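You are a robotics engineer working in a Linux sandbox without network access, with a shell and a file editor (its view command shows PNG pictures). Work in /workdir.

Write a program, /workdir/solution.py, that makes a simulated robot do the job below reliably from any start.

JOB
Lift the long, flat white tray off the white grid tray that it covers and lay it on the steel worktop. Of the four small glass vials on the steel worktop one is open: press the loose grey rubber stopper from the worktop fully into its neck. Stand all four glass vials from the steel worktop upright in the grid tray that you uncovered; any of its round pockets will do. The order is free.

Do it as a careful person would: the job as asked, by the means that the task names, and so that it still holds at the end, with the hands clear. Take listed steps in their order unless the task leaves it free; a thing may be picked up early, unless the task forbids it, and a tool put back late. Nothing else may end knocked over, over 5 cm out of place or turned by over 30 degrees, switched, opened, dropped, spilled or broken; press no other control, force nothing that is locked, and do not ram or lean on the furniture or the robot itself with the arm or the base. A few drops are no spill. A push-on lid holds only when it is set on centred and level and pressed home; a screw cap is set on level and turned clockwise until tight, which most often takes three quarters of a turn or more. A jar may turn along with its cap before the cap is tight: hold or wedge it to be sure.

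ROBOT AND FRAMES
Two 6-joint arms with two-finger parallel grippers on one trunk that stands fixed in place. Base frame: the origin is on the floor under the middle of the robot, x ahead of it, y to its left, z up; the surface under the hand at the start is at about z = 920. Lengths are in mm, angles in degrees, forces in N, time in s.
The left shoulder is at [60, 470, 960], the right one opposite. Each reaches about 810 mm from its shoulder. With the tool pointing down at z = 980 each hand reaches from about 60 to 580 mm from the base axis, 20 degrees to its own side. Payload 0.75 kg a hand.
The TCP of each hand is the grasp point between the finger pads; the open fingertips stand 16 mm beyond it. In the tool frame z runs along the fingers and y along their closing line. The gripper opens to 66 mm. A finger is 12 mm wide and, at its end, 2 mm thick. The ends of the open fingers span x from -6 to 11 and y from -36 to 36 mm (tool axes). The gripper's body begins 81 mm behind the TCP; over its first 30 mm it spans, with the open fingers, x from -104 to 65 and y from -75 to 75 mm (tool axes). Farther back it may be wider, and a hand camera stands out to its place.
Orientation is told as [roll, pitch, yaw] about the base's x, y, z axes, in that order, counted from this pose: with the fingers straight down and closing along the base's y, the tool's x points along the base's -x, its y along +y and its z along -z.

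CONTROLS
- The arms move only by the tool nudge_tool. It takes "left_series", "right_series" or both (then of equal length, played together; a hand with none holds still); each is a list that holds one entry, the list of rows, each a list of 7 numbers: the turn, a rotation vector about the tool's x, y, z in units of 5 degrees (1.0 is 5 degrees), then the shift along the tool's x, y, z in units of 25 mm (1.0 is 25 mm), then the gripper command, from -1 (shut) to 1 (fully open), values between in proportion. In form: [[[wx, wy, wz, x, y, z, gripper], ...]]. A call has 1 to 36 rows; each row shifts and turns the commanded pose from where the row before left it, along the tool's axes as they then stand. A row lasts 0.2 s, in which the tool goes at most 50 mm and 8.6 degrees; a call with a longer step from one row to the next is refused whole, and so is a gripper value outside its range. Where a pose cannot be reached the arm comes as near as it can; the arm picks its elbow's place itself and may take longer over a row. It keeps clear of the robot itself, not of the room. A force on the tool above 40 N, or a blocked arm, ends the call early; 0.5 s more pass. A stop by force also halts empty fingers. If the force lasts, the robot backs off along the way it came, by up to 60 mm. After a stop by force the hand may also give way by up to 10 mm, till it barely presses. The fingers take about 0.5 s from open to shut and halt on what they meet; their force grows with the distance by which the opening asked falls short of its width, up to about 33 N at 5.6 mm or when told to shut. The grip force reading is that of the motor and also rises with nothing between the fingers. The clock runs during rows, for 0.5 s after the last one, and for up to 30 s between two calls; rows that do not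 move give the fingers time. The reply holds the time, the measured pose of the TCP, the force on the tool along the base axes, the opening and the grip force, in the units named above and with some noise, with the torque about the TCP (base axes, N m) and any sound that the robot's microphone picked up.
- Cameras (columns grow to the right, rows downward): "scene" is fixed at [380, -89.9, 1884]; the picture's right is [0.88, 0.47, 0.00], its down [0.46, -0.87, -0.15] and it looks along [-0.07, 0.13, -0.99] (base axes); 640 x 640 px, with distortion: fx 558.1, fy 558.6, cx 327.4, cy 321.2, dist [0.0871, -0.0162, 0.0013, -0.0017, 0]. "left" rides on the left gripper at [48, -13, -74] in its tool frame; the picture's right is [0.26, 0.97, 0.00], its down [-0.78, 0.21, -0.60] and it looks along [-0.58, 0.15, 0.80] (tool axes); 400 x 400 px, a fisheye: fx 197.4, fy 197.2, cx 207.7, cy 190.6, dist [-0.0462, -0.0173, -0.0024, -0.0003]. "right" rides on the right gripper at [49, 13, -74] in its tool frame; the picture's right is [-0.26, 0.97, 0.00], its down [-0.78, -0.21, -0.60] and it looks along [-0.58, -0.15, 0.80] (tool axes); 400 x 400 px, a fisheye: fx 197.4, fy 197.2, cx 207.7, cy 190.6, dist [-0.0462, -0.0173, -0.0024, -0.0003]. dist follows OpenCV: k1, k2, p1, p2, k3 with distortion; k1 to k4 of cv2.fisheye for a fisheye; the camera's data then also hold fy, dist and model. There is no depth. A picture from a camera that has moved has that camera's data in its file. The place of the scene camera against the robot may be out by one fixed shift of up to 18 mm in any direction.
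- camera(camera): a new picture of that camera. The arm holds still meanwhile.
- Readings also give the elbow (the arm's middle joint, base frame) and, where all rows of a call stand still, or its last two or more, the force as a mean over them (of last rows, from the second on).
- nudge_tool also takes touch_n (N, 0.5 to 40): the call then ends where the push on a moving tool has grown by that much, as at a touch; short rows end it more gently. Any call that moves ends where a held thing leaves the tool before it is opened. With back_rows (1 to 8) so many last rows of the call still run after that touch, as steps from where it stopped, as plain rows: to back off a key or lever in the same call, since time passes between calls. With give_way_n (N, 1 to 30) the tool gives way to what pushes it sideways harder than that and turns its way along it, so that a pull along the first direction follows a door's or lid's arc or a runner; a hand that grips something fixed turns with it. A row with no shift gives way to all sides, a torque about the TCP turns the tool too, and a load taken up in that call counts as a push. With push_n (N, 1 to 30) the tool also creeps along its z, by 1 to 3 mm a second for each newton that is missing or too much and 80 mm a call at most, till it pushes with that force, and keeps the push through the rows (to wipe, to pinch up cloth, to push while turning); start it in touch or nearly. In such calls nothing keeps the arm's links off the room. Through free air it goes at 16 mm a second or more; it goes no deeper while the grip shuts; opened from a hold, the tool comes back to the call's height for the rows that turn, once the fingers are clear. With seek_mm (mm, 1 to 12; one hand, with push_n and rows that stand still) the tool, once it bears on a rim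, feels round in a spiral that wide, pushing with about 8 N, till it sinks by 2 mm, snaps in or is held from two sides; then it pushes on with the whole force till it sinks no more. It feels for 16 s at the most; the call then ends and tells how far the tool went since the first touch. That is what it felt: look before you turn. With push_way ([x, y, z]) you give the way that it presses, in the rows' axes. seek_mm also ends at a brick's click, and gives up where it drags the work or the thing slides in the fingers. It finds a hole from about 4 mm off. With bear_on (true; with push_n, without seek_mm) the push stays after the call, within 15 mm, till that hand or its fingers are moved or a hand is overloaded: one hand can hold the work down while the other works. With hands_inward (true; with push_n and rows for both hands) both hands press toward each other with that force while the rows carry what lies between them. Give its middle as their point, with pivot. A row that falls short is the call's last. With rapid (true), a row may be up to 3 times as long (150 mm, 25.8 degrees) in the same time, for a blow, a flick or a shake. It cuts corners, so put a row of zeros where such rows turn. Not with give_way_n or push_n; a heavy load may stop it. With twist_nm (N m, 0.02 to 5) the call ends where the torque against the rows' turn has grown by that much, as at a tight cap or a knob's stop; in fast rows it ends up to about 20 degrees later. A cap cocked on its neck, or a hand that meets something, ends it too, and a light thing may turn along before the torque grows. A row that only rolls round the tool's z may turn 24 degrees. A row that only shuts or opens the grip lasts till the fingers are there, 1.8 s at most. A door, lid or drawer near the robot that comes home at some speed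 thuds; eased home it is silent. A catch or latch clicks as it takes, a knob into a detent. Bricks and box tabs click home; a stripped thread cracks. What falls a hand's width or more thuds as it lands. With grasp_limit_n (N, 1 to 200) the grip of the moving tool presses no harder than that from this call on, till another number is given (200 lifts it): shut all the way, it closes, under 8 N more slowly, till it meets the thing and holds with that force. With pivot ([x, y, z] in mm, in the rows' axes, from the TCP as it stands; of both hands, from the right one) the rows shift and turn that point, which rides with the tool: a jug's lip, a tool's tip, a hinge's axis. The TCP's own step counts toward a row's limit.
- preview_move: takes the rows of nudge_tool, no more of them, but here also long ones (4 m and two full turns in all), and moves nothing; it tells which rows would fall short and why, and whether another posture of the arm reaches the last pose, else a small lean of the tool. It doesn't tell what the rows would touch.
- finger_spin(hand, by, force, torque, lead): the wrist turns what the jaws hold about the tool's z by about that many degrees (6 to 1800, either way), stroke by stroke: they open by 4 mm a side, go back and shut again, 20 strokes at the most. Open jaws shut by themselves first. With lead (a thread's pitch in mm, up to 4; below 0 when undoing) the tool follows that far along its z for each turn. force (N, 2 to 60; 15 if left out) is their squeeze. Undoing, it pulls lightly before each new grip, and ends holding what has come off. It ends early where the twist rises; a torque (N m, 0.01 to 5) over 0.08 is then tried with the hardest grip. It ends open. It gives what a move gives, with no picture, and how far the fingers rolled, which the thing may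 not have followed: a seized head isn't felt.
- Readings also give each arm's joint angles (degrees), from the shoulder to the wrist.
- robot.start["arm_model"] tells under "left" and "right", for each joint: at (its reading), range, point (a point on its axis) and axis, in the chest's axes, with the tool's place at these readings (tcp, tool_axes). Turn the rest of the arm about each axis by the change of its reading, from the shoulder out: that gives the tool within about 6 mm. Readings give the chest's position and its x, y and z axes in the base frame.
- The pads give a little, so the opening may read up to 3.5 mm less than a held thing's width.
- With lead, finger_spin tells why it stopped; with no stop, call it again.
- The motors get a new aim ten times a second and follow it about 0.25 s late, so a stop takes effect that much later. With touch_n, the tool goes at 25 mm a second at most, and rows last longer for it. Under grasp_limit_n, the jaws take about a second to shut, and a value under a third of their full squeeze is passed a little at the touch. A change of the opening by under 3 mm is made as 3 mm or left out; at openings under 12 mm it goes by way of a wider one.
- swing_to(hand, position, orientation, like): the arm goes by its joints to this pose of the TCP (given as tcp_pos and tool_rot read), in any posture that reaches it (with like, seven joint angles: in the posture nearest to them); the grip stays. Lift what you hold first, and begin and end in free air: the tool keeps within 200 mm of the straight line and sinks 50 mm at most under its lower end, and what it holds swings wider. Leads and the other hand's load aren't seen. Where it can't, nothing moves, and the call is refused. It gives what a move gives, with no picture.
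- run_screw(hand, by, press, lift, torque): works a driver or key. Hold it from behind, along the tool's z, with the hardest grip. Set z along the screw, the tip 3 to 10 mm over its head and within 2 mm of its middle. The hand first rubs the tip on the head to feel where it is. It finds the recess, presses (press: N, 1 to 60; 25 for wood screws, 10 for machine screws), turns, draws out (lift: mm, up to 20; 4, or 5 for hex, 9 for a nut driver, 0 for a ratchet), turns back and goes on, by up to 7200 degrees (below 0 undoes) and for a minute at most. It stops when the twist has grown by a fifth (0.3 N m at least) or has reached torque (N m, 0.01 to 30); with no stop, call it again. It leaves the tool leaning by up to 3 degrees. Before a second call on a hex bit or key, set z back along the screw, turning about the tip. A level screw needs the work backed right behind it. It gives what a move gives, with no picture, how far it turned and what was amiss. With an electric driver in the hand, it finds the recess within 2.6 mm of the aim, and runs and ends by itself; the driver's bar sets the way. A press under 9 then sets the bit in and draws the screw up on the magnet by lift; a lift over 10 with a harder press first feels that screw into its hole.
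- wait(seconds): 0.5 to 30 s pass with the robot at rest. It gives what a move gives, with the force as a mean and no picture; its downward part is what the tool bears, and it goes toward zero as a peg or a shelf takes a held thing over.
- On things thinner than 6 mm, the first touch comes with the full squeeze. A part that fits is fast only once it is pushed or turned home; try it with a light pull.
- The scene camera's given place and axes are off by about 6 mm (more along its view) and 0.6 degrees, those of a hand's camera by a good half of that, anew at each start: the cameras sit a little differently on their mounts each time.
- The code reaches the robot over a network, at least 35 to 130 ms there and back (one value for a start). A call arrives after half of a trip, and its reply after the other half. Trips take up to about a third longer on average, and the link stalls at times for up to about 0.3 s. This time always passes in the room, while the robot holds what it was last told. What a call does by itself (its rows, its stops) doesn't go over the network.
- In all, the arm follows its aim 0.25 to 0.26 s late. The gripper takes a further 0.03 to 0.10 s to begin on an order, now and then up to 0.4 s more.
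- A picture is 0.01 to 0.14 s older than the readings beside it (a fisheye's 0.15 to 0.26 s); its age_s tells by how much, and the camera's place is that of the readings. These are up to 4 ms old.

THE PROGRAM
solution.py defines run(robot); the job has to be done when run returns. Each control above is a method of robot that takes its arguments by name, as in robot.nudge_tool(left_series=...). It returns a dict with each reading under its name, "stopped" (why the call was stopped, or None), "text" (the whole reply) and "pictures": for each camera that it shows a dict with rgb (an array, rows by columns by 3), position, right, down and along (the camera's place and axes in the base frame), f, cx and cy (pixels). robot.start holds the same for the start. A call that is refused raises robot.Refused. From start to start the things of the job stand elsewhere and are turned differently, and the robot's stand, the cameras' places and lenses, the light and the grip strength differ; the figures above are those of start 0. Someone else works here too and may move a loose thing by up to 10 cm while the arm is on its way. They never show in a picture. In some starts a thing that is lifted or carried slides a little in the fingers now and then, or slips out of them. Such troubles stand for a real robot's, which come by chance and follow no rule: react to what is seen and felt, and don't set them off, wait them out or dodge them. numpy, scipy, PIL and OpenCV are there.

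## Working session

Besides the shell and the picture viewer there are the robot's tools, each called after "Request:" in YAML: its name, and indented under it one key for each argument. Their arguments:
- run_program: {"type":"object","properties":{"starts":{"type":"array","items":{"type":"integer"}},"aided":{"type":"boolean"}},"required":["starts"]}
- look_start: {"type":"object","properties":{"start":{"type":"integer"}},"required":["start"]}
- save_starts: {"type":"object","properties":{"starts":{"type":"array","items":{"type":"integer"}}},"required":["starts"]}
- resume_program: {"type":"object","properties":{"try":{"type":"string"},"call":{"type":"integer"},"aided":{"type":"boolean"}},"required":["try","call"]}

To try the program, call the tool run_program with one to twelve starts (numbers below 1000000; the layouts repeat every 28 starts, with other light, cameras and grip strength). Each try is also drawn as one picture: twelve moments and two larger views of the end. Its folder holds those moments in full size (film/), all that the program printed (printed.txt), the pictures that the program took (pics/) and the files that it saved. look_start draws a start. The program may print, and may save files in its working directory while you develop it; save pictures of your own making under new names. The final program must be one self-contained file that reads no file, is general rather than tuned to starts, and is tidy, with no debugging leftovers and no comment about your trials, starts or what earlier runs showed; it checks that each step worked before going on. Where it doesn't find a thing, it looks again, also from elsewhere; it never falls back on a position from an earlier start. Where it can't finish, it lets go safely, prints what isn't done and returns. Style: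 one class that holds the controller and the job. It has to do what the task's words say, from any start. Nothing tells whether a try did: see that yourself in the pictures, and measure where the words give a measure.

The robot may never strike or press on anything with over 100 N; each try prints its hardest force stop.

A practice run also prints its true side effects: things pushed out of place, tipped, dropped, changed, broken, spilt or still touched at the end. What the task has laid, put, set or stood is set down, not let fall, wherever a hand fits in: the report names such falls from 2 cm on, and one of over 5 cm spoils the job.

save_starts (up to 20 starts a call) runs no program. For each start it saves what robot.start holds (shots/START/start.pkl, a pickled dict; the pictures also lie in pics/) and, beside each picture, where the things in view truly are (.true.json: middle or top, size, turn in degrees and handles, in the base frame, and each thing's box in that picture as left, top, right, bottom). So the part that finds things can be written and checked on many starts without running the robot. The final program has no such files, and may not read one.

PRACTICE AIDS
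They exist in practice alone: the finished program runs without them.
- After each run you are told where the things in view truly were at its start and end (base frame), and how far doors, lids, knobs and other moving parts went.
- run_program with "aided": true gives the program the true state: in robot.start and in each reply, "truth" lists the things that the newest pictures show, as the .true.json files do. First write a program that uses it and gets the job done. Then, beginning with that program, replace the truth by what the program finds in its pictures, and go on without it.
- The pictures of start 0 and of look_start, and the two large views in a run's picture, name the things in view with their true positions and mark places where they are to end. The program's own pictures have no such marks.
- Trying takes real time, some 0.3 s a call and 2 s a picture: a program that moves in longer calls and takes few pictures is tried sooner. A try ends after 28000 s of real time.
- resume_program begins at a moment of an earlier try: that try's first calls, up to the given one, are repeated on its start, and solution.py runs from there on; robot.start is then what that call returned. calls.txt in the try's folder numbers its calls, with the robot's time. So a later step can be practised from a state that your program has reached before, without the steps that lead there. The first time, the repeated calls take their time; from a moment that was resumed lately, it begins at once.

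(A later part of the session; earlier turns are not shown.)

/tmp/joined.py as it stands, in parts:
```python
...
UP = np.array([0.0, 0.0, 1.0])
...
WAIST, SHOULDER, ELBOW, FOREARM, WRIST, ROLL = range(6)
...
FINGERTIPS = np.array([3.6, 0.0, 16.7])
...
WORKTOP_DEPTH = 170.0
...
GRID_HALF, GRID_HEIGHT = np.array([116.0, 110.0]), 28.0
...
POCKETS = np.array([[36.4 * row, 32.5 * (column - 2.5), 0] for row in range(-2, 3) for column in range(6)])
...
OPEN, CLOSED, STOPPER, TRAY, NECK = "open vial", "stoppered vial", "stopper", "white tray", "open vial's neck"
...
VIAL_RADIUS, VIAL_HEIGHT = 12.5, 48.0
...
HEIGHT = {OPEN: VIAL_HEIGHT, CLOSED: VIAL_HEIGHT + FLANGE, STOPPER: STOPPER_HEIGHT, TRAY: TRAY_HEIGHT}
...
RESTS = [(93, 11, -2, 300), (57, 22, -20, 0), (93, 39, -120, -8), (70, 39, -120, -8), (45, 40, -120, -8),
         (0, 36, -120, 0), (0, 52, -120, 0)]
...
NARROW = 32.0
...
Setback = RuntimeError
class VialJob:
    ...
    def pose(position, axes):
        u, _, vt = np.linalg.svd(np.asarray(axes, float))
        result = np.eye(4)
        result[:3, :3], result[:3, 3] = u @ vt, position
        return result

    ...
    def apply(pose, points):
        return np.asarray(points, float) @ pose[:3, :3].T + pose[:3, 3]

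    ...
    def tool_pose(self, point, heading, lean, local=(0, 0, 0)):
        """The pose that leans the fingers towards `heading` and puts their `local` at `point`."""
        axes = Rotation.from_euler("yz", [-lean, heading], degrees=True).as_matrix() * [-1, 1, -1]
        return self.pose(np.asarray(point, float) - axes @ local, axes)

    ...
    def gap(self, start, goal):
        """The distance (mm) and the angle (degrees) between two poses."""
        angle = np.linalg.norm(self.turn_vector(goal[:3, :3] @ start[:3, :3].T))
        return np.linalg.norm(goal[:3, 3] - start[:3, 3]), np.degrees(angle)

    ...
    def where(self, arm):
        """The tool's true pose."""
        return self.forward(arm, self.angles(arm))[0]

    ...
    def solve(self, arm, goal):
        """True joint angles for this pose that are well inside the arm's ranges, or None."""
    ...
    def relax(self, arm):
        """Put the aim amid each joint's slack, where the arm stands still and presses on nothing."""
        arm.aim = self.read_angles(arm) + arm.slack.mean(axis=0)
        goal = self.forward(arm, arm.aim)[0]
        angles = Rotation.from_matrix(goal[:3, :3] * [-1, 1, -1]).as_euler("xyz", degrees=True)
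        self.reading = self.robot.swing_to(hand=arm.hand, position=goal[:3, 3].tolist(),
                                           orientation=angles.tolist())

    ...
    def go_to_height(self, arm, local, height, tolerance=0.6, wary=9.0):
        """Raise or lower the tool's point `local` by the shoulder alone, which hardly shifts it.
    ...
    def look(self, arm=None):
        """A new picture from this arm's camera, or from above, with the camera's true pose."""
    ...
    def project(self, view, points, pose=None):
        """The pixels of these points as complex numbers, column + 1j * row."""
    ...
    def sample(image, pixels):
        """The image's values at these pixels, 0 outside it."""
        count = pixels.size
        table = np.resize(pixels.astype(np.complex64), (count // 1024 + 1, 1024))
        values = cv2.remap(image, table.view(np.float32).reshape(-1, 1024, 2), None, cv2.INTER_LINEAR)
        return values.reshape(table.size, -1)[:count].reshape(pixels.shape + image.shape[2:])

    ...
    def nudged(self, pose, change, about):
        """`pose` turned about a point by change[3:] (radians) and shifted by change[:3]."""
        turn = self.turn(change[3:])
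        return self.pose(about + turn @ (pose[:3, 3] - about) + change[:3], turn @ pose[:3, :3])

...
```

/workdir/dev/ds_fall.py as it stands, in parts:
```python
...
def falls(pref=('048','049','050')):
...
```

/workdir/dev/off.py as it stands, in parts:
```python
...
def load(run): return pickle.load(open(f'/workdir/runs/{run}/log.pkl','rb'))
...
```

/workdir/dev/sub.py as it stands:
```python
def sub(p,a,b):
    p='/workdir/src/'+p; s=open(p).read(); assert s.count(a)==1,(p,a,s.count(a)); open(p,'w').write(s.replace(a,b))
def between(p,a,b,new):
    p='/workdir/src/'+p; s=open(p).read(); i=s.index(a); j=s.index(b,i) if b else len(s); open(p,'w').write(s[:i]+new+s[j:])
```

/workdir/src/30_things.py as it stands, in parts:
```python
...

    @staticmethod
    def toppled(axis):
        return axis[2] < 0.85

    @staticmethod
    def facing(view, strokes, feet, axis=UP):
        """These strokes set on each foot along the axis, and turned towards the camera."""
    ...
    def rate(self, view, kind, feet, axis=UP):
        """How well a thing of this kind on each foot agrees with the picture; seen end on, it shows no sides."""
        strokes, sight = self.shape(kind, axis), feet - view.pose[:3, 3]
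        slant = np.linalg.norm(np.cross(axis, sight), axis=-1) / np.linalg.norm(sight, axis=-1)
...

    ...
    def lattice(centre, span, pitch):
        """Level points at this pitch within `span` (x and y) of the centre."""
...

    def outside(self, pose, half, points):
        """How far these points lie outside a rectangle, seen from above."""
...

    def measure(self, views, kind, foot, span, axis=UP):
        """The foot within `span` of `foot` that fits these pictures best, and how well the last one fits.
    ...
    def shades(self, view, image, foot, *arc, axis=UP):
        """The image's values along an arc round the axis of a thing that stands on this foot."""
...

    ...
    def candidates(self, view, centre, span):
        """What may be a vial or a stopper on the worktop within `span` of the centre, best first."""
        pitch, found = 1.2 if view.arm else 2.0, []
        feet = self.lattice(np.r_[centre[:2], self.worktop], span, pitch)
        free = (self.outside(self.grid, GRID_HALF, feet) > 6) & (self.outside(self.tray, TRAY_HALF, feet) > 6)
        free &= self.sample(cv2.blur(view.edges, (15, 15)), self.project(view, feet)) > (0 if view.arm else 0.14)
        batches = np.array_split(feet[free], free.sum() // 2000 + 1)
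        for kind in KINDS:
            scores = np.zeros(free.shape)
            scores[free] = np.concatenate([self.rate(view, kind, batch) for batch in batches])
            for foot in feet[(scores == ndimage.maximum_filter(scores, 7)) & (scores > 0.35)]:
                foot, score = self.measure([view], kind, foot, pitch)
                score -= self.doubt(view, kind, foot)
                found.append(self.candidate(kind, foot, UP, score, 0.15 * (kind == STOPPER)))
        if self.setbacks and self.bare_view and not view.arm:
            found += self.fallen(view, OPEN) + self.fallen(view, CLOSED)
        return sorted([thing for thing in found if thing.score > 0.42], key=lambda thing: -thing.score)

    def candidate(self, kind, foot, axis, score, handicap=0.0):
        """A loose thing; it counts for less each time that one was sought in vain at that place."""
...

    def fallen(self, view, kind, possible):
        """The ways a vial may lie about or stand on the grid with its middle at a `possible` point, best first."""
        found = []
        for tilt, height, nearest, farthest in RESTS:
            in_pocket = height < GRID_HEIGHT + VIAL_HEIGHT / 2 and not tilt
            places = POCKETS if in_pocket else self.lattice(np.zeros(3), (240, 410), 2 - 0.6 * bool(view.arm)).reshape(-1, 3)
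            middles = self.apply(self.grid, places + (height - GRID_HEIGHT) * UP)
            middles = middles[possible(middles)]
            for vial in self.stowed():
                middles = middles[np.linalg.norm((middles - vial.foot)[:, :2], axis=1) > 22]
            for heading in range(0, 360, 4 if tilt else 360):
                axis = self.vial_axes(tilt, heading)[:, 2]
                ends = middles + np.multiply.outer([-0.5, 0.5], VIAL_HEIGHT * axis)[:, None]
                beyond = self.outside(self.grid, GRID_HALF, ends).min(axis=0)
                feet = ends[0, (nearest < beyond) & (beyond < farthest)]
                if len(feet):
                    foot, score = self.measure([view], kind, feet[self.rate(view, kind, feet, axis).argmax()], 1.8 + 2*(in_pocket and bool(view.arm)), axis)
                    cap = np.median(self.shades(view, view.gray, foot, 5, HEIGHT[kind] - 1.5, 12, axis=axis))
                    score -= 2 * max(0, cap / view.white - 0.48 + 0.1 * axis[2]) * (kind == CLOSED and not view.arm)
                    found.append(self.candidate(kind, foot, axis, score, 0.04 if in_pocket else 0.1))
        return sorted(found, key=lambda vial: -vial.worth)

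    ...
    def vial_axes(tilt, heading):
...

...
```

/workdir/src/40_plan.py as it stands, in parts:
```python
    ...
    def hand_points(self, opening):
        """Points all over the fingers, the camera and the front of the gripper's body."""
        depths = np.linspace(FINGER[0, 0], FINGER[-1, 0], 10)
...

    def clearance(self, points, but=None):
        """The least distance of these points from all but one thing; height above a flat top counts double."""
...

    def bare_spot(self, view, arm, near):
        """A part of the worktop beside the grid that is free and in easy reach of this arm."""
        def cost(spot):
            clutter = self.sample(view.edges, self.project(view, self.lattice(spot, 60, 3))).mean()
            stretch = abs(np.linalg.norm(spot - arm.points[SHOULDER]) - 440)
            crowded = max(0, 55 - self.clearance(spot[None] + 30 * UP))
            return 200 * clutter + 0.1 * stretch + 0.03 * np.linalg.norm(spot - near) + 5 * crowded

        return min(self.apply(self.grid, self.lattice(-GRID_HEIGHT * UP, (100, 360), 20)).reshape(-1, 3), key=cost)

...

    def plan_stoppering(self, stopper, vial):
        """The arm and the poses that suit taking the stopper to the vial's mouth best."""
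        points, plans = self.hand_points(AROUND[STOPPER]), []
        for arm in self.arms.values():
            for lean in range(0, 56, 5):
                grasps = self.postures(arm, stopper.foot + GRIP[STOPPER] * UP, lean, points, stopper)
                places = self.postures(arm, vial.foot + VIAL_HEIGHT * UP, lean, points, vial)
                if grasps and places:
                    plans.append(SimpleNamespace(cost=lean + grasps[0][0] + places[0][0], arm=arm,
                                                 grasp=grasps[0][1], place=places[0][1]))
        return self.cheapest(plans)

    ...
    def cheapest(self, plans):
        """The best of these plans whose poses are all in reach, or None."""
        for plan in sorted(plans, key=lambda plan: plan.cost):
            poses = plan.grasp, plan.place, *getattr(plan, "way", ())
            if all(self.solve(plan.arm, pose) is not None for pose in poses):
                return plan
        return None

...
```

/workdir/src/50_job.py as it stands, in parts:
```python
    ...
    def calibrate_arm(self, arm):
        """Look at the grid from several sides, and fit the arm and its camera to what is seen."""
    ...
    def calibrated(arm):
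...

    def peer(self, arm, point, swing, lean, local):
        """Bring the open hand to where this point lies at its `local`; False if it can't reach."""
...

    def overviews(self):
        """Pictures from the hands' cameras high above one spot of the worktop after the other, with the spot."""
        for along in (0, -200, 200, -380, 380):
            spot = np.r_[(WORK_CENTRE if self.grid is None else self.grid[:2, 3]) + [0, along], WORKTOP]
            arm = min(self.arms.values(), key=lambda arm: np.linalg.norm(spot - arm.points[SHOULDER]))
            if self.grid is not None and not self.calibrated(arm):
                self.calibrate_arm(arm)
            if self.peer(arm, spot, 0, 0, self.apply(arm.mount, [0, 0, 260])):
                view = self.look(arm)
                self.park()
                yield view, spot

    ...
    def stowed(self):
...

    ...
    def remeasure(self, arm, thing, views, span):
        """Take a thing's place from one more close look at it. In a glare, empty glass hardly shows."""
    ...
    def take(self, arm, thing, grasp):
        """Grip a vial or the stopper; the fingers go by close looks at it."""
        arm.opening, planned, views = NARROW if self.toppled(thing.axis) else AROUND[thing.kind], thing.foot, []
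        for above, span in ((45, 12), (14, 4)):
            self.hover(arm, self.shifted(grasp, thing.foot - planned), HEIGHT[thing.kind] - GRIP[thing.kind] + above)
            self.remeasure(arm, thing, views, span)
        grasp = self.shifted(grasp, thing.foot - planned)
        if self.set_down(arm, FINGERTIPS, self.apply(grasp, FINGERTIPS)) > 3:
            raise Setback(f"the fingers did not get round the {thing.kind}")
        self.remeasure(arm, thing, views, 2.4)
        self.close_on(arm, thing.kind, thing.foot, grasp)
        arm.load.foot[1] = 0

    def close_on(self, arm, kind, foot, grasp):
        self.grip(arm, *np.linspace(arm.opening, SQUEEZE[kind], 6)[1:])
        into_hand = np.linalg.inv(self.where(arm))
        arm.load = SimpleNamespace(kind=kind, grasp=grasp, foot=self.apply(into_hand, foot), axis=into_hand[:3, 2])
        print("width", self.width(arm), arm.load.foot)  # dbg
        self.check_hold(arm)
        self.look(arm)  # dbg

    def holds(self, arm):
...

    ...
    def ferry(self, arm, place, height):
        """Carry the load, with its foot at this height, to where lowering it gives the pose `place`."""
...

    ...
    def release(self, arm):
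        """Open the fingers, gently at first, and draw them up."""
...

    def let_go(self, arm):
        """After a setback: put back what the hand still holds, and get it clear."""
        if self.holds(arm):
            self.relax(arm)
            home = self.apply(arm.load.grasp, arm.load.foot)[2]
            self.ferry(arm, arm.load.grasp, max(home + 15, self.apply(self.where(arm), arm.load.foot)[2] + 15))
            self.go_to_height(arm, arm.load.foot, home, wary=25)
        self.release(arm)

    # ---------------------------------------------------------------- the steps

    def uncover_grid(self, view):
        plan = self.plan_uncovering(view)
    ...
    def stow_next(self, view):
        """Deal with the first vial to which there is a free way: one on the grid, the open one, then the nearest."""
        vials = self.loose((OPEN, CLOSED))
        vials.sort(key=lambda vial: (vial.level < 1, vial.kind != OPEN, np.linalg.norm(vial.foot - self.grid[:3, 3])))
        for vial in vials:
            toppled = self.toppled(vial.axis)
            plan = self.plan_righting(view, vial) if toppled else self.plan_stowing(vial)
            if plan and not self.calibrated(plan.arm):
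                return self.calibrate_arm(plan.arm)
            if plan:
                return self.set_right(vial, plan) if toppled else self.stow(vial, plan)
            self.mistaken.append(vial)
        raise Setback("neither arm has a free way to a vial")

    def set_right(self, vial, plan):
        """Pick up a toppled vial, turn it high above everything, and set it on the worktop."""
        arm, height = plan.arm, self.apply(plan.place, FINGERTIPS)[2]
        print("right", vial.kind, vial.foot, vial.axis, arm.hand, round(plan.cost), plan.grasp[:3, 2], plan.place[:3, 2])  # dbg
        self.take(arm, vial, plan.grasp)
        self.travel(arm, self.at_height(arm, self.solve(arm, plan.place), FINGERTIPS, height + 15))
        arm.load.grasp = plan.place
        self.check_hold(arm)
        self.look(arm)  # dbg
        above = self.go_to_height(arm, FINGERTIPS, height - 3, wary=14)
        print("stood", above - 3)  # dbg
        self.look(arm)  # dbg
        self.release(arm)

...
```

```bash
cd /workdir; cat > /tmp/a.py <<'EOF'
exec(open('/workdir/dev/sub.py').read())
sub('30_things.py','''            found += self.fallen(view, OPEN) + self.fallen(view, CLOSED)
''','''            found += self.dropped(view)
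''')
between('30_things.py','    def fallen(self','    @staticmethod\n    def vial_axes','''    def dropped(self, view):
        """The likeliest dropped vial of each kind, by what is new from above since the grid was uncovered."""
        change = np.abs(np.log((view.gray + 10) / (self.bare_view.gray + 10)))
        new = np.clip(cv2.dilate(change, np.ones((3, 3))) / 0.12, 0, 1)
        news = SimpleNamespace(**{**vars(view), "grain": view.grain * new[..., None]})

        def possible(points):
            return self.sample(cv2.blur(new, (11, 11)), self.project(view, points)) > 0.5

        return self.fallen(news, OPEN, possible)[:1] + self.fallen(news, CLOSED, possible)[:1]

    def fallen(self, view, kind, possible):
        """The ways a vial may lie about or stand on the grid with its middle at a `possible` point, best first."""
        found, anywhere = [], self.lattice(np.zeros(3), (240, 410), 1.4 if view.arm else 2).reshape(-1, 3)
        for tilt, height, nearest, farthest in RESTS:
            in_pocket = not tilt and height < GRID_HEIGHT + VIAL_HEIGHT / 2
            middles = self.apply(self.grid, (POCKETS if in_pocket else anywhere) + (height - GRID_HEIGHT) * UP)
            middles = middles[possible(middles)]
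            for vial in self.stowed():
                middles = middles[np.linalg.norm((middles - vial.foot)[:, :2], axis=1) > 22]
            for heading in range(0, 360, 4 if tilt else 360):
                axis = self.vial_axes(tilt, heading)[:, 2]
                ends = middles + np.multiply.outer([-0.5, 0.5], VIAL_HEIGHT * axis)[:, None]
                beyond = self.outside(self.grid, GRID_HALF, ends).min(axis=0)
                feet = ends[0, (nearest < beyond) & (beyond < farthest)]
                if len(feet):
                    foot = feet[self.rate(view, kind, feet, axis).argmax()]
                    foot, score = self.measure([view], kind, foot, 3.6 if view.arm else 1.8, axis)
                    if kind == CLOSED and not view.arm:
                        cap = np.median(self.shades(view, view.gray, foot, 5, HEIGHT[kind] - 1.5, 12, axis=axis))
                        score -= 2 * max(0, cap / view.white - 0.48 + 0.1 * axis[2])
                    found.append(self.candidate(kind, foot, axis, score, 0.04 if in_pocket else 0.1))
        return sorted(found, key=lambda vial: -vial.worth)

''')
between('40_plan.py','    def bare_spot','    def plan_stoppering','''    def bare_spot(self, view, arm, vial):
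        """A part of the worktop near this vial that is free but for it, and in easy reach of this arm."""
        def cost(spot):
            around = self.lattice(spot, 60, 3)
            away = np.linalg.norm(around - self.middle(vial), axis=-1) > 40
            clutter = (self.sample(view.edges, self.project(view, around)) * away).mean()
            stretch = abs(np.linalg.norm(spot - arm.points[SHOULDER]) - 440)
            crowded = max(0, 70 - self.clearance(spot[None] + 45 * UP, vial))
            return 200 * clutter + 0.1 * stretch + 0.03 * np.linalg.norm(spot - vial.foot) + 5 * crowded

        return min(self.apply(self.grid, self.lattice(-GRID_HEIGHT * UP, (100, 360), 20)).reshape(-1, 3), key=cost)

    def plan_turning(self, arm, vial, lying, rests):
        """The poses that take a toppled vial from its pose `lying` to one of these (cost, pose) rests."""
        points, plans, axis = self.hand_points(NARROW), [], lying[:3, 2]

        def cramped(pose):
            hand = self.apply(pose, points)
            beyond = np.minimum(hand[:, 0] - self.grid[0, 3] - WORKTOP_DEPTH, self.worktop + 70 - hand[:, 2]).max()
            room = min(self.clearance(hand, vial), -beyond)
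            return 0.3 * max(0, 14 - room) ** 2 if room > 2.5 else np.inf

        for along, flip, lean, roll in product((21, 13), (0, 180), (-35, -20, 0, 20, 35, 50), (0, -10, 10, -20, 20)):
            point, heading = lying[:3, 3] + along * axis, np.degrees(np.arctan2(axis[1], axis[0])) + flip
            grasp = self.tool_pose(point - (4.5 - 0.09 * abs(roll)) * UP, heading, lean, FINGERTIPS)
            grasp = self.nudged(grasp, np.r_[0, 0, 0, np.radians(roll) * axis], point)
            cost = cramped(grasp) + 0.7 * abs(roll) - 3 * along
            if cost < np.inf and self.solve(arm, grasp) is not None:
                for more, rest in rests:
                    place = rest @ np.linalg.inv(lying) @ grasp
                    more += cramped(place) + 0.1 * self.gap(grasp, place)[1]
                    plans.append(SimpleNamespace(cost=cost + more, arm=arm, grasp=grasp, place=place))
        return self.cheapest(plans)

    def plan_righting(self, view, vial):
        """The arm and the poses that stand a toppled vial on a bare spot, or else lay it there so that they can."""
        heading = np.degrees(np.arctan2(vial.axis[1], vial.axis[0]))
        lying, plans = self.pose(vial.foot, self.vial_axes(np.degrees(np.arccos(vial.axis[2])), heading)), []
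        for arm in self.arms.values():
            spot = self.bare_spot(view, arm, vial)
            upright = [(0, self.pose(spot, self.vial_axes(0, yaw))) for yaw in range(0, 360, 15)]
            rests = list(upright)
            for yaw in range(0, 360, 30):
                axes = self.vial_axes(RESTS[0][0], yaw)
                rest = self.pose(spot + RESTS[0][1] * UP - VIAL_HEIGHT / 2 * axes[:, 2], axes)
                then = self.plan_turning(arm, vial, rest, upright)
                rests += [(200 + then.cost, rest)] if then else []
            plans.append(self.plan_turning(arm, vial, lying, rests))
        return self.cheapest(filter(None, plans))

''')
sub('40_plan.py','''            if all(self.solve(plan.arm, pose) is not None for pose in poses):''','''            if plan.cost < np.inf and all(self.solve(plan.arm, pose) is not None for pose in poses):''')
sub('30_things.py','''    @staticmethod
    def facing(''','''    @staticmethod
    def middle(thing):
        return thing.foot + HEIGHT[thing.kind] / 2 * thing.axis

    @staticmethod
    def facing(''')
sub('50_job.py','''        self.remeasure(arm, thing, views, 2.4)
''','''        if not self.toppled(thing.axis):
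            self.remeasure(arm, thing, views, 2.4)
''')
sub('50_job.py','''        for vial in vials:
            toppled = self.toppled(vial.axis)
''','''        for vial in vials:
            if vial.level > 1:
                self.inspect(vial)
            toppled = self.toppled(vial.axis)
''')
sub('50_job.py','''    def set_right(self''','''    def inspect(self, vial):
        """See from close by how a dropped vial rests."""
        middle = self.middle(vial)
        arm = self.nearest_arm(middle)
        if self.peer(arm, middle, 0, 0, (15, 0, 90)):
            seen = self.fallen(self.look(arm), vial.kind, lambda at: np.linalg.norm((at - middle)[:, :2], axis=1) < 24)
            print("inspect", vial.foot, vial.axis, *[(v.foot, v.axis, round(v.score, 2)) for v in seen[:1]])  # dbg
            if not seen or seen[0].score < 0.42:
                self.mistaken.append(vial)
                raise Setback(f"the {vial.kind} is not where it was")
            vars(vial).update(vars(seen[0]))

    def set_right(self''')
sub('50_job.py','''            arm = min(self.arms.values(), key=lambda arm: np.linalg.norm(spot - arm.points[SHOULDER]))
            if self.grid is not None and not self.calibrated(arm):
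                self.calibrate_arm(arm)
''','''            arm = self.nearest_arm(spot)
''')
sub('50_job.py','''    def overviews(self):''','''    def nearest_arm(self, point):
        """The arm nearest to this point, calibrated if the grid is known."""
        arm = min(self.arms.values(), key=lambda arm: np.linalg.norm(point - arm.points[SHOULDER]))
        if self.grid is not None and not self.calibrated(arm):
            self.calibrate_arm(arm)
        return arm

    def overviews(self):''')
between('50_job.py','    def let_go','    # ---------------------------------------------------------------- the steps','''    def let_go(self, arm):
        """After a setback: put back what the hand still holds, or else set it down where it is, and get clear."""
        if self.holds(arm):
            self.relax(arm)
            home, now = (self.apply(pose, arm.load.foot)[2] for pose in (arm.load.grasp, self.where(arm)))
            if not arm.load.stranded:
                arm.load.stranded = True
                self.ferry(arm, arm.load.grasp, max(home, now) + 15)
            self.go_to_height(arm, arm.load.foot, home, wary=50)
        self.release(arm)

''')
sub('50_job.py','''        arm.load = SimpleNamespace(kind=kind, grasp=grasp, foot=self.apply(into_hand, foot), axis=into_hand[:3, 2])
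''','''        arm.load = SimpleNamespace(kind=kind, grasp=grasp, foot=self.apply(into_hand, foot), axis=into_hand[:3, 2],
                                   stranded=False)
''')
EOF
python3 /tmp/a.py; cp /tmp/exp_rec.py /tmp/exp.py; : > /tmp/res.py; sh dev/build.sh
cat > /tmp/t.py <<'EOF'
exec(open('/workdir/dev/ds_fall.py').read())
for d in falls():
    J=d.J; J.bare_view=d.ref; J.setbacks=1; t0=time.time()
    c=J.dropped(d.v); t1=time.time()
    c=[x for x in c if x.kind==d.kind]
    if not c: print(d.run,d.i,'none'); continue
    x=c[0]; 
    s=f'{d.run} {d.i} {d.kind[:4]} true {d.c} tilt {d.t["tilt"]} | err {np.linalg.norm((J.middle(x)-d.c)[:2]):.0f} L{x.level:.0f} az {x.axis[2]:.2f} sc {x.score:.2f} {t1-t0:.1f}s'
    if J.toppled(x.axis):
        J.things=[t for t in J.things if np.linalg.norm((t.foot-d.c)[:2])>30]+[x]
        p=J.plan_righting(d.v,x); s+=f' plan {None if p is None else (p.arm.hand,round(p.cost),p.grasp[2,2].round(2),p.place[2,2].round(2))} {time.time()-t1:.1f}s'
    print(s,flush=True)
EOF
timeout 560 python3 /tmp/t.py
```

```text
048_start0 131 stop true [437.67 -64.36 941.71] tilt 57 | err 1 L12 az -0.05 sc 0.67 4.8s plan None 7.5s
048_start0 159 stop true [ 535.98  255.85  930.71] tilt 93 | err 2 L12 az -0.05 sc 0.72 6.1s plan ('left', 124, np.float64(-1.0), np.float64(-1.0)) 7.2s
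048_start0 186 stop true [ 375.02 -223.5   930.71] tilt 93 | err 506 L12 az -0.05 sc 0.72 7.5s plan None 7.4s
048_start0 214 open true [ 342.88 -161.57  930.71] tilt 95 | err 70 L12 az -0.05 sc 0.69 8.6s plan ('right', -37, np.float64(-0.82), np.float64(-0.53)) 7.4s
048_start12 124 open true [ 416.58 -111.07  930.47] tilt 95 | err 2 L12 az -0.05 sc 0.59 3.7s plan ('right', 121, np.float64(-1.0), np.float64(-1.0)) 4.6s
048_start12 152 stop true [ 468.87  191.72  930.47] tilt 94 | err 2 L12 az -0.05 sc 0.66 6.4s plan ('left', 155, np.float64(-0.82), np.float64(-0.82)) 8.8s
048_start12 179 stop true [ 375.35 -165.89  930.47] tilt 93 | err 3 L12 az -0.05 sc 0.69 7.8s plan ('right', 124, np.float64(-1.0), np.float64(-1.0)) 4.5s
048_start12 207 stop true [ 531.49 -133.55  930.47] tilt 93 | err 3 L12 az -0.05 sc 0.80 9.3s plan ('right', 270, np.float64(-0.94), np.float64(-0.94)) 3.0s
048_start20 131 stop true [ 382.02 -190.96  930.61] tilt 93 | err 2 L12 az -0.05 sc 0.74 8.6s plan None 10.1s
048_start20 157 stop true [459.27 -91.15 930.61] tilt 93 | err 125 L12 az -0.05 sc 0.74 10.8s plan None 9.9s
048_start20 188 stop true [ 486.97  187.78  930.61] tilt 93 | err 2 L12 az -0.05 sc 0.74 11.6s plan ('left', 164, np.float64(-0.93), np.float64(-0.93)) 9.7s
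048_start20 215 open true [ 395.17 -128.99  930.61] tilt 94 | err 75 L12 az -0.05 sc 0.74 13.7s plan ('right', 117, np.float64(-0.94), np.float64(-0.94)) 10.0s
048_start3 120 stop true [ 377.17 -116.71  930.57] tilt 94 | err 1 L12 az -0.05 sc 0.74 5.0s plan ('right', 117, np.float64(-1.0), np.float64(-1.0)) 9.6s
048_start3 152 open true [383.16 -66.71 952.57] tilt 50 | err 46 L12 az -0.05 sc 0.68 6.5s plan ('right', 116, np.float64(-1.0), np.float64(-1.0)) 10.0s
048_start3 152 stop true [ 367.17 -109.72  930.57] tilt 94 | err 1 L12 az -0.05 sc 0.69 6.6s plan ('right', 116, np.float64(-1.0), np.float64(-1.0)) 9.3s
048_start3 179 stop true [462.17 -89.71 930.57] tilt 93 | err 2 L12 az -0.05 sc 0.71 10.3s plan ('right', 185, np.float64(-0.94), np.float64(-0.94)) 8.8s
048_start3 202 stop true [ 487.14  184.3   930.57] tilt 93 | err 2 L12 az -0.05 sc 0.74 11.2s plan None 12.4s
048_start7 128 stop true [ 365.57 -205.37  930.63] tilt 93 | err 2 L12 az -0.05 sc 0.66 7.1s plan ('right', -7, np.float64(-0.82), np.float64(-0.53)) 10.7s
048_start7 157 stop true [ 503.8   203.54  930.63] tilt 93 | err 2 L12 az -0.05 sc 0.84 8.1s plan ('left', 131, np.float64(-1.0), np.float64(-1.0)) 5.3s
048_start7 186 stop true [462.43 -97.14 930.63] tilt 93 | err 302 L12 az -0.05 sc 0.85 10.3s plan ('left', 131, np.float64(-1.0), np.float64(-1.0)) 5.1s
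048_start7 213 open true [ 500.03 -147.44  930.63] tilt 95 | err 350 L12 az -0.05 sc 0.80 10.9s plan ('left', 131, np.float64(-1.0), np.float64(-1.0)) 4.5s
049_start1 123 stop true [ 460.24  130.32  956.17] tilt 0 | err 1 L12 az 1.00 sc 0.76 3.0s
049_start1 155 stop true [350.04 -31.54 956.17] tilt 0 | err 197 L12 az 1.00 sc 0.77 5.4s
049_start1 181 stop true [423.04 -32.63 956.17] tilt 0 | err 169 L12 az 1.00 sc 0.77 7.1s
049_start1 214 open true [483.01 -56.7  972.17] tilt 0 | err 189 L12 az 1.00 sc 0.76 11.2s
049_start10 122 stop true [ 390.61   30.53  955.66] tilt 0 | err 1 L12 az 1.00 sc 0.65 12.0s
049_start10 151 stop true [ 359.29 -122.4   959.66] tilt 45 | err 156 L12 az 1.00 sc 0.66 14.7s
049_start10 178 open true [ 426.28 -130.54  955.66] tilt 0 | err 1 L12 az 1.00 sc 0.62 17.0s
049_start10 205 stop true [ 496.26 -139.69  971.66] tilt 9 | err 197 L28 az 1.00 sc 0.65 18.8s
049_start16 122 stop true [ 509.35  216.25  930.42] tilt 94 | err 3 L12 az -0.05 sc 0.72 3.4s plan ('left', 125, np.float64(-1.0), np.float64(-1.0)) 9.1s
049_start16 152 stop true [353.23 -14.67 957.42] tilt 94 | err 279 L12 az -0.05 sc 0.73 6.8s plan ('left', 125, np.float64(-1.0), np.float64(-1.0)) 9.0s
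049_start16 183 stop true [425.22 -30.71 955.42] tilt 0 | err 1 L12 az 1.00 sc 0.81 9.4s
049_start16 211 open true [ 467.18 -105.73  930.42] tilt 94 | err 86 L12 az 1.00 sc 0.81 10.9s
049_start23 125 open true [ 350.4    30.81  958.32] tilt 73 | err 2 L40 az -0.05 sc 0.62 4.9s plan ('left', -18, np.float64(-0.64), np.float64(-0.73)) 12.3s
049_start23 151 stop true [ 497.71  178.51  955.32] tilt 0 | err 2 L12 az 1.00 sc 0.72 7.1s
049_start23 177 stop true [ 425.28   17.15  955.32] tilt 0 | err 2 L12 az 1.00 sc 0.67 8.9s
049_start23 207 stop true [514.78 -39.65 930.32] tilt 93 | err 107 L12 az 1.00 sc 0.68 9.8s
049_start5 135 stop true [ 434.42  128.62  956.82] tilt 0 | err 2 L12 az 1.00 sc 0.67 9.6s
049_start5 161 open true [ 298.87 -117.41  931.82] tilt 95 | err 283 L12 az 1.00 sc 0.65 10.6s
```

Request:
run_program:
  starts: [0,12,20,7,16,23]
  aided: true

```text
start 0: the program ran to its end; ended at 1086 s after 581 calls; force stops 0; side effects: none; picture: runs/051_start0/film.png
truly, at the start (base frame, mm): flat white tray middle [430.0, 50.0, 957.0], turned -90.0 degrees; steel worktop top [427.0, 197.0, 920.0], turned -90.0 degrees; glass vial middle [328.0, -199.0, 944.0], turned 172.0 degrees; side grid tray middle [430.0, 50.0, 934.0], turned -90.0 degrees; stoppered vial middle [530.0, 250.0, 944.0], turned -90.0 degrees; stoppered vial middle [520.0, -150.0, 944.0], turned -90.0 degrees; stoppered vial middle [360.0, -250.0, 944.0], turned -90.0 degrees; rubber stopper middle [330.0, -150.0, 925.0], turned -90.0 degrees; rubber stopper middle [360.0, -250.0, 966.0], turned -90.0 degrees; rubber stopper middle [520.0, -150.0, 966.0], turned -90.0 degrees; rubber stopper middle [530.0, 250.0, 966.0], turned -90.0 degrees
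truly, at the end (base frame, mm): flat white tray middle [360.0, 390.0, 929.0], turned -90.0 degrees; steel worktop top [427.0, 197.0, 920.0], turned -90.0 degrees; glass vial middle [357.0, -30.0, 956.0], turned 123.0 degrees; side grid tray middle [430.0, 50.0, 934.0], turned -90.0 degrees; stoppered vial middle [466.0, 131.0, 956.0], turned -110.0 degrees; stoppered vial middle [430.0, -32.0, 956.0], turned -131.0 degrees; stoppered vial middle [502.0, -31.0, 956.0], turned -81.0 degrees; rubber stopper middle [357.0, -30.0, 978.0], turned -82.0 degrees; rubber stopper middle [466.0, 131.0, 978.0], turned -110.0 degrees; rubber stopper middle [430.0, -32.0, 978.0], turned -131.0 degrees; rubber stopper middle [502.0, -31.0, 978.0], turned -81.0 degrees
truly, parts that move: lane stop peg slides from 0 (shut) to 25 (open) mm: 0 at the start, 0 to 0 on the way, 0 at the end; infeed switch turns from 0 (shut) to 60 (open) degrees: 0 at the start, 0 to 0 on the way, 0 at the end; main switch turns from 0 (shut) to 60 (open) degrees: 60 at the start, 60 to 60 on the way, 60 at the end
120 DROP 74
121 Setback: the open vial is not in the fingers
128 TIPPED glass vial [363.0, -84.0, 931.0] 95
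155 stood 0.8249844978404326
163 TIPPED glass vial [528.0, -250.0, 931.0] 95
196 stood 1.7631127021567181
226 DROP 0
299 Setback: the stoppered vial is not in the fingers
306 TIPPED stoppered vial [496.0, -96.0, 931.0] 93
337 stood -2.835900437838177
346 TIPPED stoppered vial [529.0, -130.0, 931.0] 93
377 stood 2.0447361401597846

start 12: the program ran to its end; ended at 916 s after 521 calls; force stops 0; side effects: none; picture: runs/051_start12/film.png
truly, at the start (base frame, mm): flat white tray middle [430.0, 50.0, 957.0], turned -90.0 degrees; steel worktop top [426.0, 197.0, 920.0], turned -90.0 degrees; glass vial middle [444.0, -212.0, 944.0], turned 69.0 degrees; side grid tray middle [430.0, 50.0, 934.0], turned -90.0 degrees; stoppered vial middle [530.0, 250.0, 944.0], turned -90.0 degrees; stoppered vial middle [520.0, -150.0, 944.0], turned -90.0 degrees; stoppered vial middle [360.0, -250.0, 944.0], turned -90.0 degrees; rubber stopper middle [360.0, -250.0, 966.0], turned -90.0 degrees; rubber stopper middle [330.0, -150.0, 925.0], turned -90.0 degrees; rubber stopper middle [520.0, -150.0, 966.0], turned -90.0 degrees; rubber stopper middle [530.0, 250.0, 966.0], turned -90.0 degrees
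truly, at the end (base frame, mm): flat white tray middle [365.0, 412.0, 929.0], turned -90.0 degrees; steel worktop top [426.0, 197.0, 920.0], turned -90.0 degrees; glass vial middle [358.0, -31.0, 956.0], turned 78.0 degrees; side grid tray middle [430.0, 50.0, 934.0], turned -90.0 degrees; stoppered vial middle [430.0, 131.0, 956.0], turned -109.0 degrees; stoppered vial middle [430.0, -32.0, 956.0], turned -72.0 degrees; stoppered vial middle [502.0, -32.0, 956.0], turned -82.0 degrees; rubber stopper middle [358.0, -31.0, 978.0], turned -84.0 degrees; rubber stopper middle [430.0, 131.0, 978.0], turned -109.0 degrees; rubber stopper middle [430.0, -32.0, 978.0], turned -72.0 degrees; rubber stopper middle [502.0, -32.0, 978.0], turned -82.0 degrees
truly, parts that move: lane stop peg slides from 0 (shut) to 25 (open) mm: 0 at the start, 0 to 0 on the way, 0 at the end; infeed switch turns from 0 (shut) to 60 (open) degrees: 0 at the start, 0 to 0 on the way, 0 at the end; main switch turns from 0 (shut) to 60 (open) degrees: 60 at the start, 60 to 60 on the way, 60 at the end
119 DROP 66
120 Setback: the open vial is not in the fingers
126 TIPPED glass vial [413.0, -87.0, 931.0] 94
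157 stood 0.2068406101234359
164 TIPPED glass vial [529.0, -251.0, 931.0] 95
189 stood 7.294863482227356
267 DROP 0
268 Setback: the stoppered vial is not in the fingers
298 DROP 15

start 20: the program ran to its end; ended at 723 s after 276 calls; force stops 0; side effects: none; picture: runs/051_start20/film.png
truly, at the start (base frame, mm): flat white tray middle [430.0, 50.0, 957.0], turned -90.0 degrees; steel worktop top [427.0, 197.0, 920.0], turned -90.0 degrees; glass vial middle [313.0, -214.0, 944.0], turned -47.0 degrees; side grid tray middle [430.0, 50.0, 934.0], turned -90.0 degrees; stoppered vial middle [530.0, 250.0, 944.0], turned -90.0 degrees; stoppered vial middle [520.0, -150.0, 944.0], turned -90.0 degrees; stoppered vial middle [360.0, -250.0, 944.0], turned -90.0 degrees; rubber stopper middle [360.0, -250.0, 966.0], turned -90.0 degrees; rubber stopper middle [330.0, -150.0, 925.0], turned -90.0 degrees; rubber stopper middle [520.0, -150.0, 966.0], turned -90.0 degrees; rubber stopper middle [530.0, 250.0, 966.0], turned -90.0 degrees
truly, at the end (base frame, mm): flat white tray middle [360.0, 370.0, 929.0], turned -90.0 degrees; steel worktop top [427.0, 197.0, 920.0], turned -90.0 degrees; glass vial middle [449.0, -227.0, 944.0], turned -83.0 degrees; side grid tray middle [430.0, 50.0, 934.0], turned -90.0 degrees; stoppered vial middle [530.0, 250.0, 944.0], turned -90.0 degrees; stoppered vial middle [520.0, -150.0, 944.0], turned -90.0 degrees; stoppered vial middle [360.0, -250.0, 944.0], turned -90.0 degrees; rubber stopper middle [360.0, -250.0, 966.0], turned -90.0 degrees; rubber stopper middle [325.0, -162.0, 925.0], turned -91.0 degrees; rubber stopper middle [520.0, -150.0, 966.0], turned -90.0 degrees; rubber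 stopper middle [530.0, 250.0, 966.0], turned -90.0 degrees
truly, parts that move: lane stop peg slides from 0 (shut) to 25 (open) mm: 0 at the start, 0 to 0 on the way, 0 at the end; infeed switch turns from 0 (shut) to 60 (open) degrees: 0 at the start, 0 to 0 on the way, 0 at the end
121 DROP 101
122 Setback: the open vial is not in the fingers
129 TIPPED glass vial [311.0, -110.0, 931.0] 95
134 Setback: the arm was stopped on its way
223 stood -0.7490801892128047
231 TIPPED glass vial [410.0, -149.0, 931.0] 95
257 stood 4.755664460215257
271 Setback: the open vial is not where it was
276 Not done: only 0 of the four vials stand in the grid
276 Not done: the stopper is not pressed home

start 7: the program ran to its end; ended at 692 s after 265 calls; force stops 6, the hardest at 40 N; side effects: out vial tipped; picture: runs/051_start7/film.png
truly, at the start (base frame, mm): flat white tray middle [430.0, 50.0, 957.0], turned -90.0 degrees; steel worktop top [426.0, 197.0, 920.0], turned -90.0 degrees; glass vial middle [546.0, -258.0, 944.0], turned -87.0 degrees; side grid tray middle [430.0, 50.0, 934.0], turned -90.0 degrees; stoppered vial middle [530.0, 250.0, 944.0], turned -90.0 degrees; stoppered vial middle [520.0, -150.0, 944.0], turned -90.0 degrees; stoppered vial middle [360.0, -250.0, 944.0], turned -90.0 degrees; rubber stopper middle [360.0, -250.0, 966.0], turned -90.0 degrees; rubber stopper middle [330.0, -150.0, 925.0], turned -90.0 degrees; rubber stopper middle [520.0, -150.0, 966.0], turned -90.0 degrees; rubber stopper middle [530.0, 250.0, 966.0], turned -90.0 degrees
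truly, at the end (base frame, mm): flat white tray middle [361.0, 361.0, 929.0], turned -90.0 degrees; steel worktop top [426.0, 197.0, 920.0], turned -90.0 degrees; glass vial middle [358.0, -30.0, 956.0], turned -55.0 degrees; side grid tray middle [430.0, 50.0, 934.0], turned -90.0 degrees; stoppered vial middle [530.0, 250.0, 944.0], turned -90.0 degrees; stoppered vial middle [434.0, -21.0, 960.0], turned -57.0 degrees; stoppered vial middle [360.0, -250.0, 944.0], turned -90.0 degrees; rubber stopper middle [360.0, -250.0, 966.0], turned -90.0 degrees; rubber stopper middle [330.0, -150.0, 925.0], turned -90.0 degrees; rubber stopper middle [441.0, -6.0, 974.0], turned -57.0 degrees; rubber stopper middle [530.0, 250.0, 966.0], turned -90.0 degrees
truly, parts that move: lane stop peg slides from 0 (shut) to 25 (open) mm: 0 at the start, 0 to 0 on the way, 0 at the end; main switch turns from 0 (shut) to 60 (open) degrees: 60 at the start, 60 to 60 on the way, 60 at the end; infeed switch turns from 0 (shut) to 60 (open) degrees: 0 at the start, 0 to 0 on the way, 0 at the end
53 STOPPED 53 stopped in row 20 (left hand): the held thing left the tool; the c
54 Setback: the arm was stopped on its way
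191 DROP 15
192 Setback: the stoppered vial is not in the fingers
199 TIPPED stoppered vial [434.0, -21.0, 960.0] 50
203 Setback: it found no way there; nothing moved
262 Not done: only 1 of the four vials stand in the grid
262 Not done: the stopper is not pressed home

start 16: the program ran to its end; ended at 787 s after 457 calls; force stops 1, the hardest at 40 N; side effects: none; picture: runs/051_start16/film.png
truly, at the start (base frame, mm): flat white tray middle [430.0, 50.0, 957.0], turned -90.0 degrees; steel worktop top [426.0, 197.0, 920.0], turned -90.0 degrees; glass vial middle [437.0, -150.0, 944.0], turned 46.0 degrees; side grid tray middle [430.0, 50.0, 934.0], turned -90.0 degrees; stoppered vial middle [530.0, 250.0, 944.0], turned -90.0 degrees; stoppered vial middle [520.0, -150.0, 944.0], turned -90.0 degrees; stoppered vial middle [360.0, -250.0, 944.0], turned -90.0 degrees; rubber stopper middle [330.0, -150.0, 925.0], turned -90.0 degrees; rubber stopper middle [360.0, -250.0, 966.0], turned -90.0 degrees; rubber stopper middle [520.0, -150.0, 966.0], turned -90.0 degrees; rubber stopper middle [530.0, 250.0, 966.0], turned -90.0 degrees
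truly, at the end (base frame, mm): flat white tray middle [363.0, 372.0, 929.0], turned -90.0 degrees; steel worktop top [426.0, 197.0, 920.0], turned -90.0 degrees; glass vial middle [357.0, -31.0, 956.0], turned 61.0 degrees; side grid tray middle [430.0, 50.0, 934.0], turned -90.0 degrees; stoppered vial middle [467.0, 131.0, 956.0], turned -106.0 degrees; stoppered vial middle [430.0, -32.0, 956.0], turned -69.0 degrees; stoppered vial middle [502.0, -32.0, 956.0], turned -81.0 degrees; rubber stopper middle [357.0, -31.0, 978.0], turned -83.0 degrees; rubber stopper middle [467.0, 131.0, 978.0], turned -106.0 degrees; rubber stopper middle [430.0, -32.0, 978.0], turned -69.0 degrees; rubber stopper middle [502.0, -32.0, 978.0], turned -81.0 degrees
truly, parts that move: lane stop peg slides from 0 (shut) to 25 (open) mm: 0 at the start, 0 to 0 on the way, 0 at the end; main switch turns from 0 (shut) to 60 (open) degrees: 60 at the start, 60 to 60 on the way, 60 at the end
120 DROP 0
121 Setback: the open vial is not in the fingers
204 Setback: the stoppered vial is not in the fingers

start 23: the program ran to its end; ended at 1135 s after 602 calls; force stops 0; side effects: none; picture: runs/051_start23/film.png
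truly, at the start (base frame, mm): flat white tray middle [430.0, 100.0, 957.0], turned -90.0 degrees; steel worktop top [426.0, 247.0, 920.0], turned -90.0 degrees; glass vial middle [381.0, -109.0, 944.0], turned -166.0 degrees; side grid tray middle [430.0, 100.0, 934.0], turned -90.0 degrees; stoppered vial middle [530.0, 300.0, 944.0], turned -90.0 degrees; stoppered vial middle [520.0, -100.0, 944.0], turned -90.0 degrees; stoppered vial middle [360.0, -200.0, 944.0], turned -90.0 degrees; rubber stopper middle [330.0, -100.0, 925.0], turned -90.0 degrees; rubber stopper middle [360.0, -200.0, 966.0], turned -90.0 degrees; rubber stopper middle [520.0, -100.0, 966.0], turned -90.0 degrees; rubber stopper middle [530.0, 300.0, 966.0], turned -90.0 degrees
truly, at the end (base frame, mm): flat white tray middle [362.0, 481.0, 929.0], turned -90.0 degrees; steel worktop top [426.0, 247.0, 920.0], turned -90.0 degrees; glass vial middle [467.0, 182.0, 956.0], turned -67.0 degrees; side grid tray middle [430.0, 100.0, 934.0], turned -90.0 degrees; stoppered vial middle [394.0, 181.0, 956.0], turned -111.0 degrees; stoppered vial middle [358.0, 20.0, 956.0], turned -70.0 degrees; stoppered vial middle [429.0, 18.0, 956.0], turned -80.0 degrees; rubber stopper middle [394.0, 181.0, 978.0], turned -111.0 degrees; rubber stopper middle [358.0, 20.0, 978.0], turned -70.0 degrees; rubber stopper middle [467.0, 182.0, 978.0], turned -62.0 degrees; rubber stopper middle [429.0, 18.0, 978.0], turned -80.0 degrees; steel dish middle [330.0, -560.0, 929.0], turned -90.0 degrees
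truly, parts that move: lane stop peg slides from 0 (shut) to 25 (open) mm: 0 at the start, 0 to 0 on the way, 0 at the end; infeed switch turns from 0 (shut) to 60 (open) degrees: 0 at the start, 0 to 0 on the way, 0 at the end; outfeed switch turns from 0 (shut) to 60 (open) degrees: 0 at the start, 0 to 0 on the way, 0 at the end; main switch turns from 0 (shut) to 60 (open) degrees: 60 at the start, 60 to 60 on the way, 60 at the end
118 DROP 107
119 Setback: the open vial is not in the fingers
126 TIPPED glass vial [401.0, -56.0, 931.0] 95
159 stood -2.6242469761189113
167 TIPPED glass vial [427.0, -259.0, 931.0] 95
196 stood 0.9332512400733322
224 DROP 0
257 DROP 7
264 TIPPED glass vial [355.0, 63.0, 959.0] 63
295 stood -0.5011841306533142
306 Setback: the open vial is not where it was
339 stood -1.1360130552618557
```

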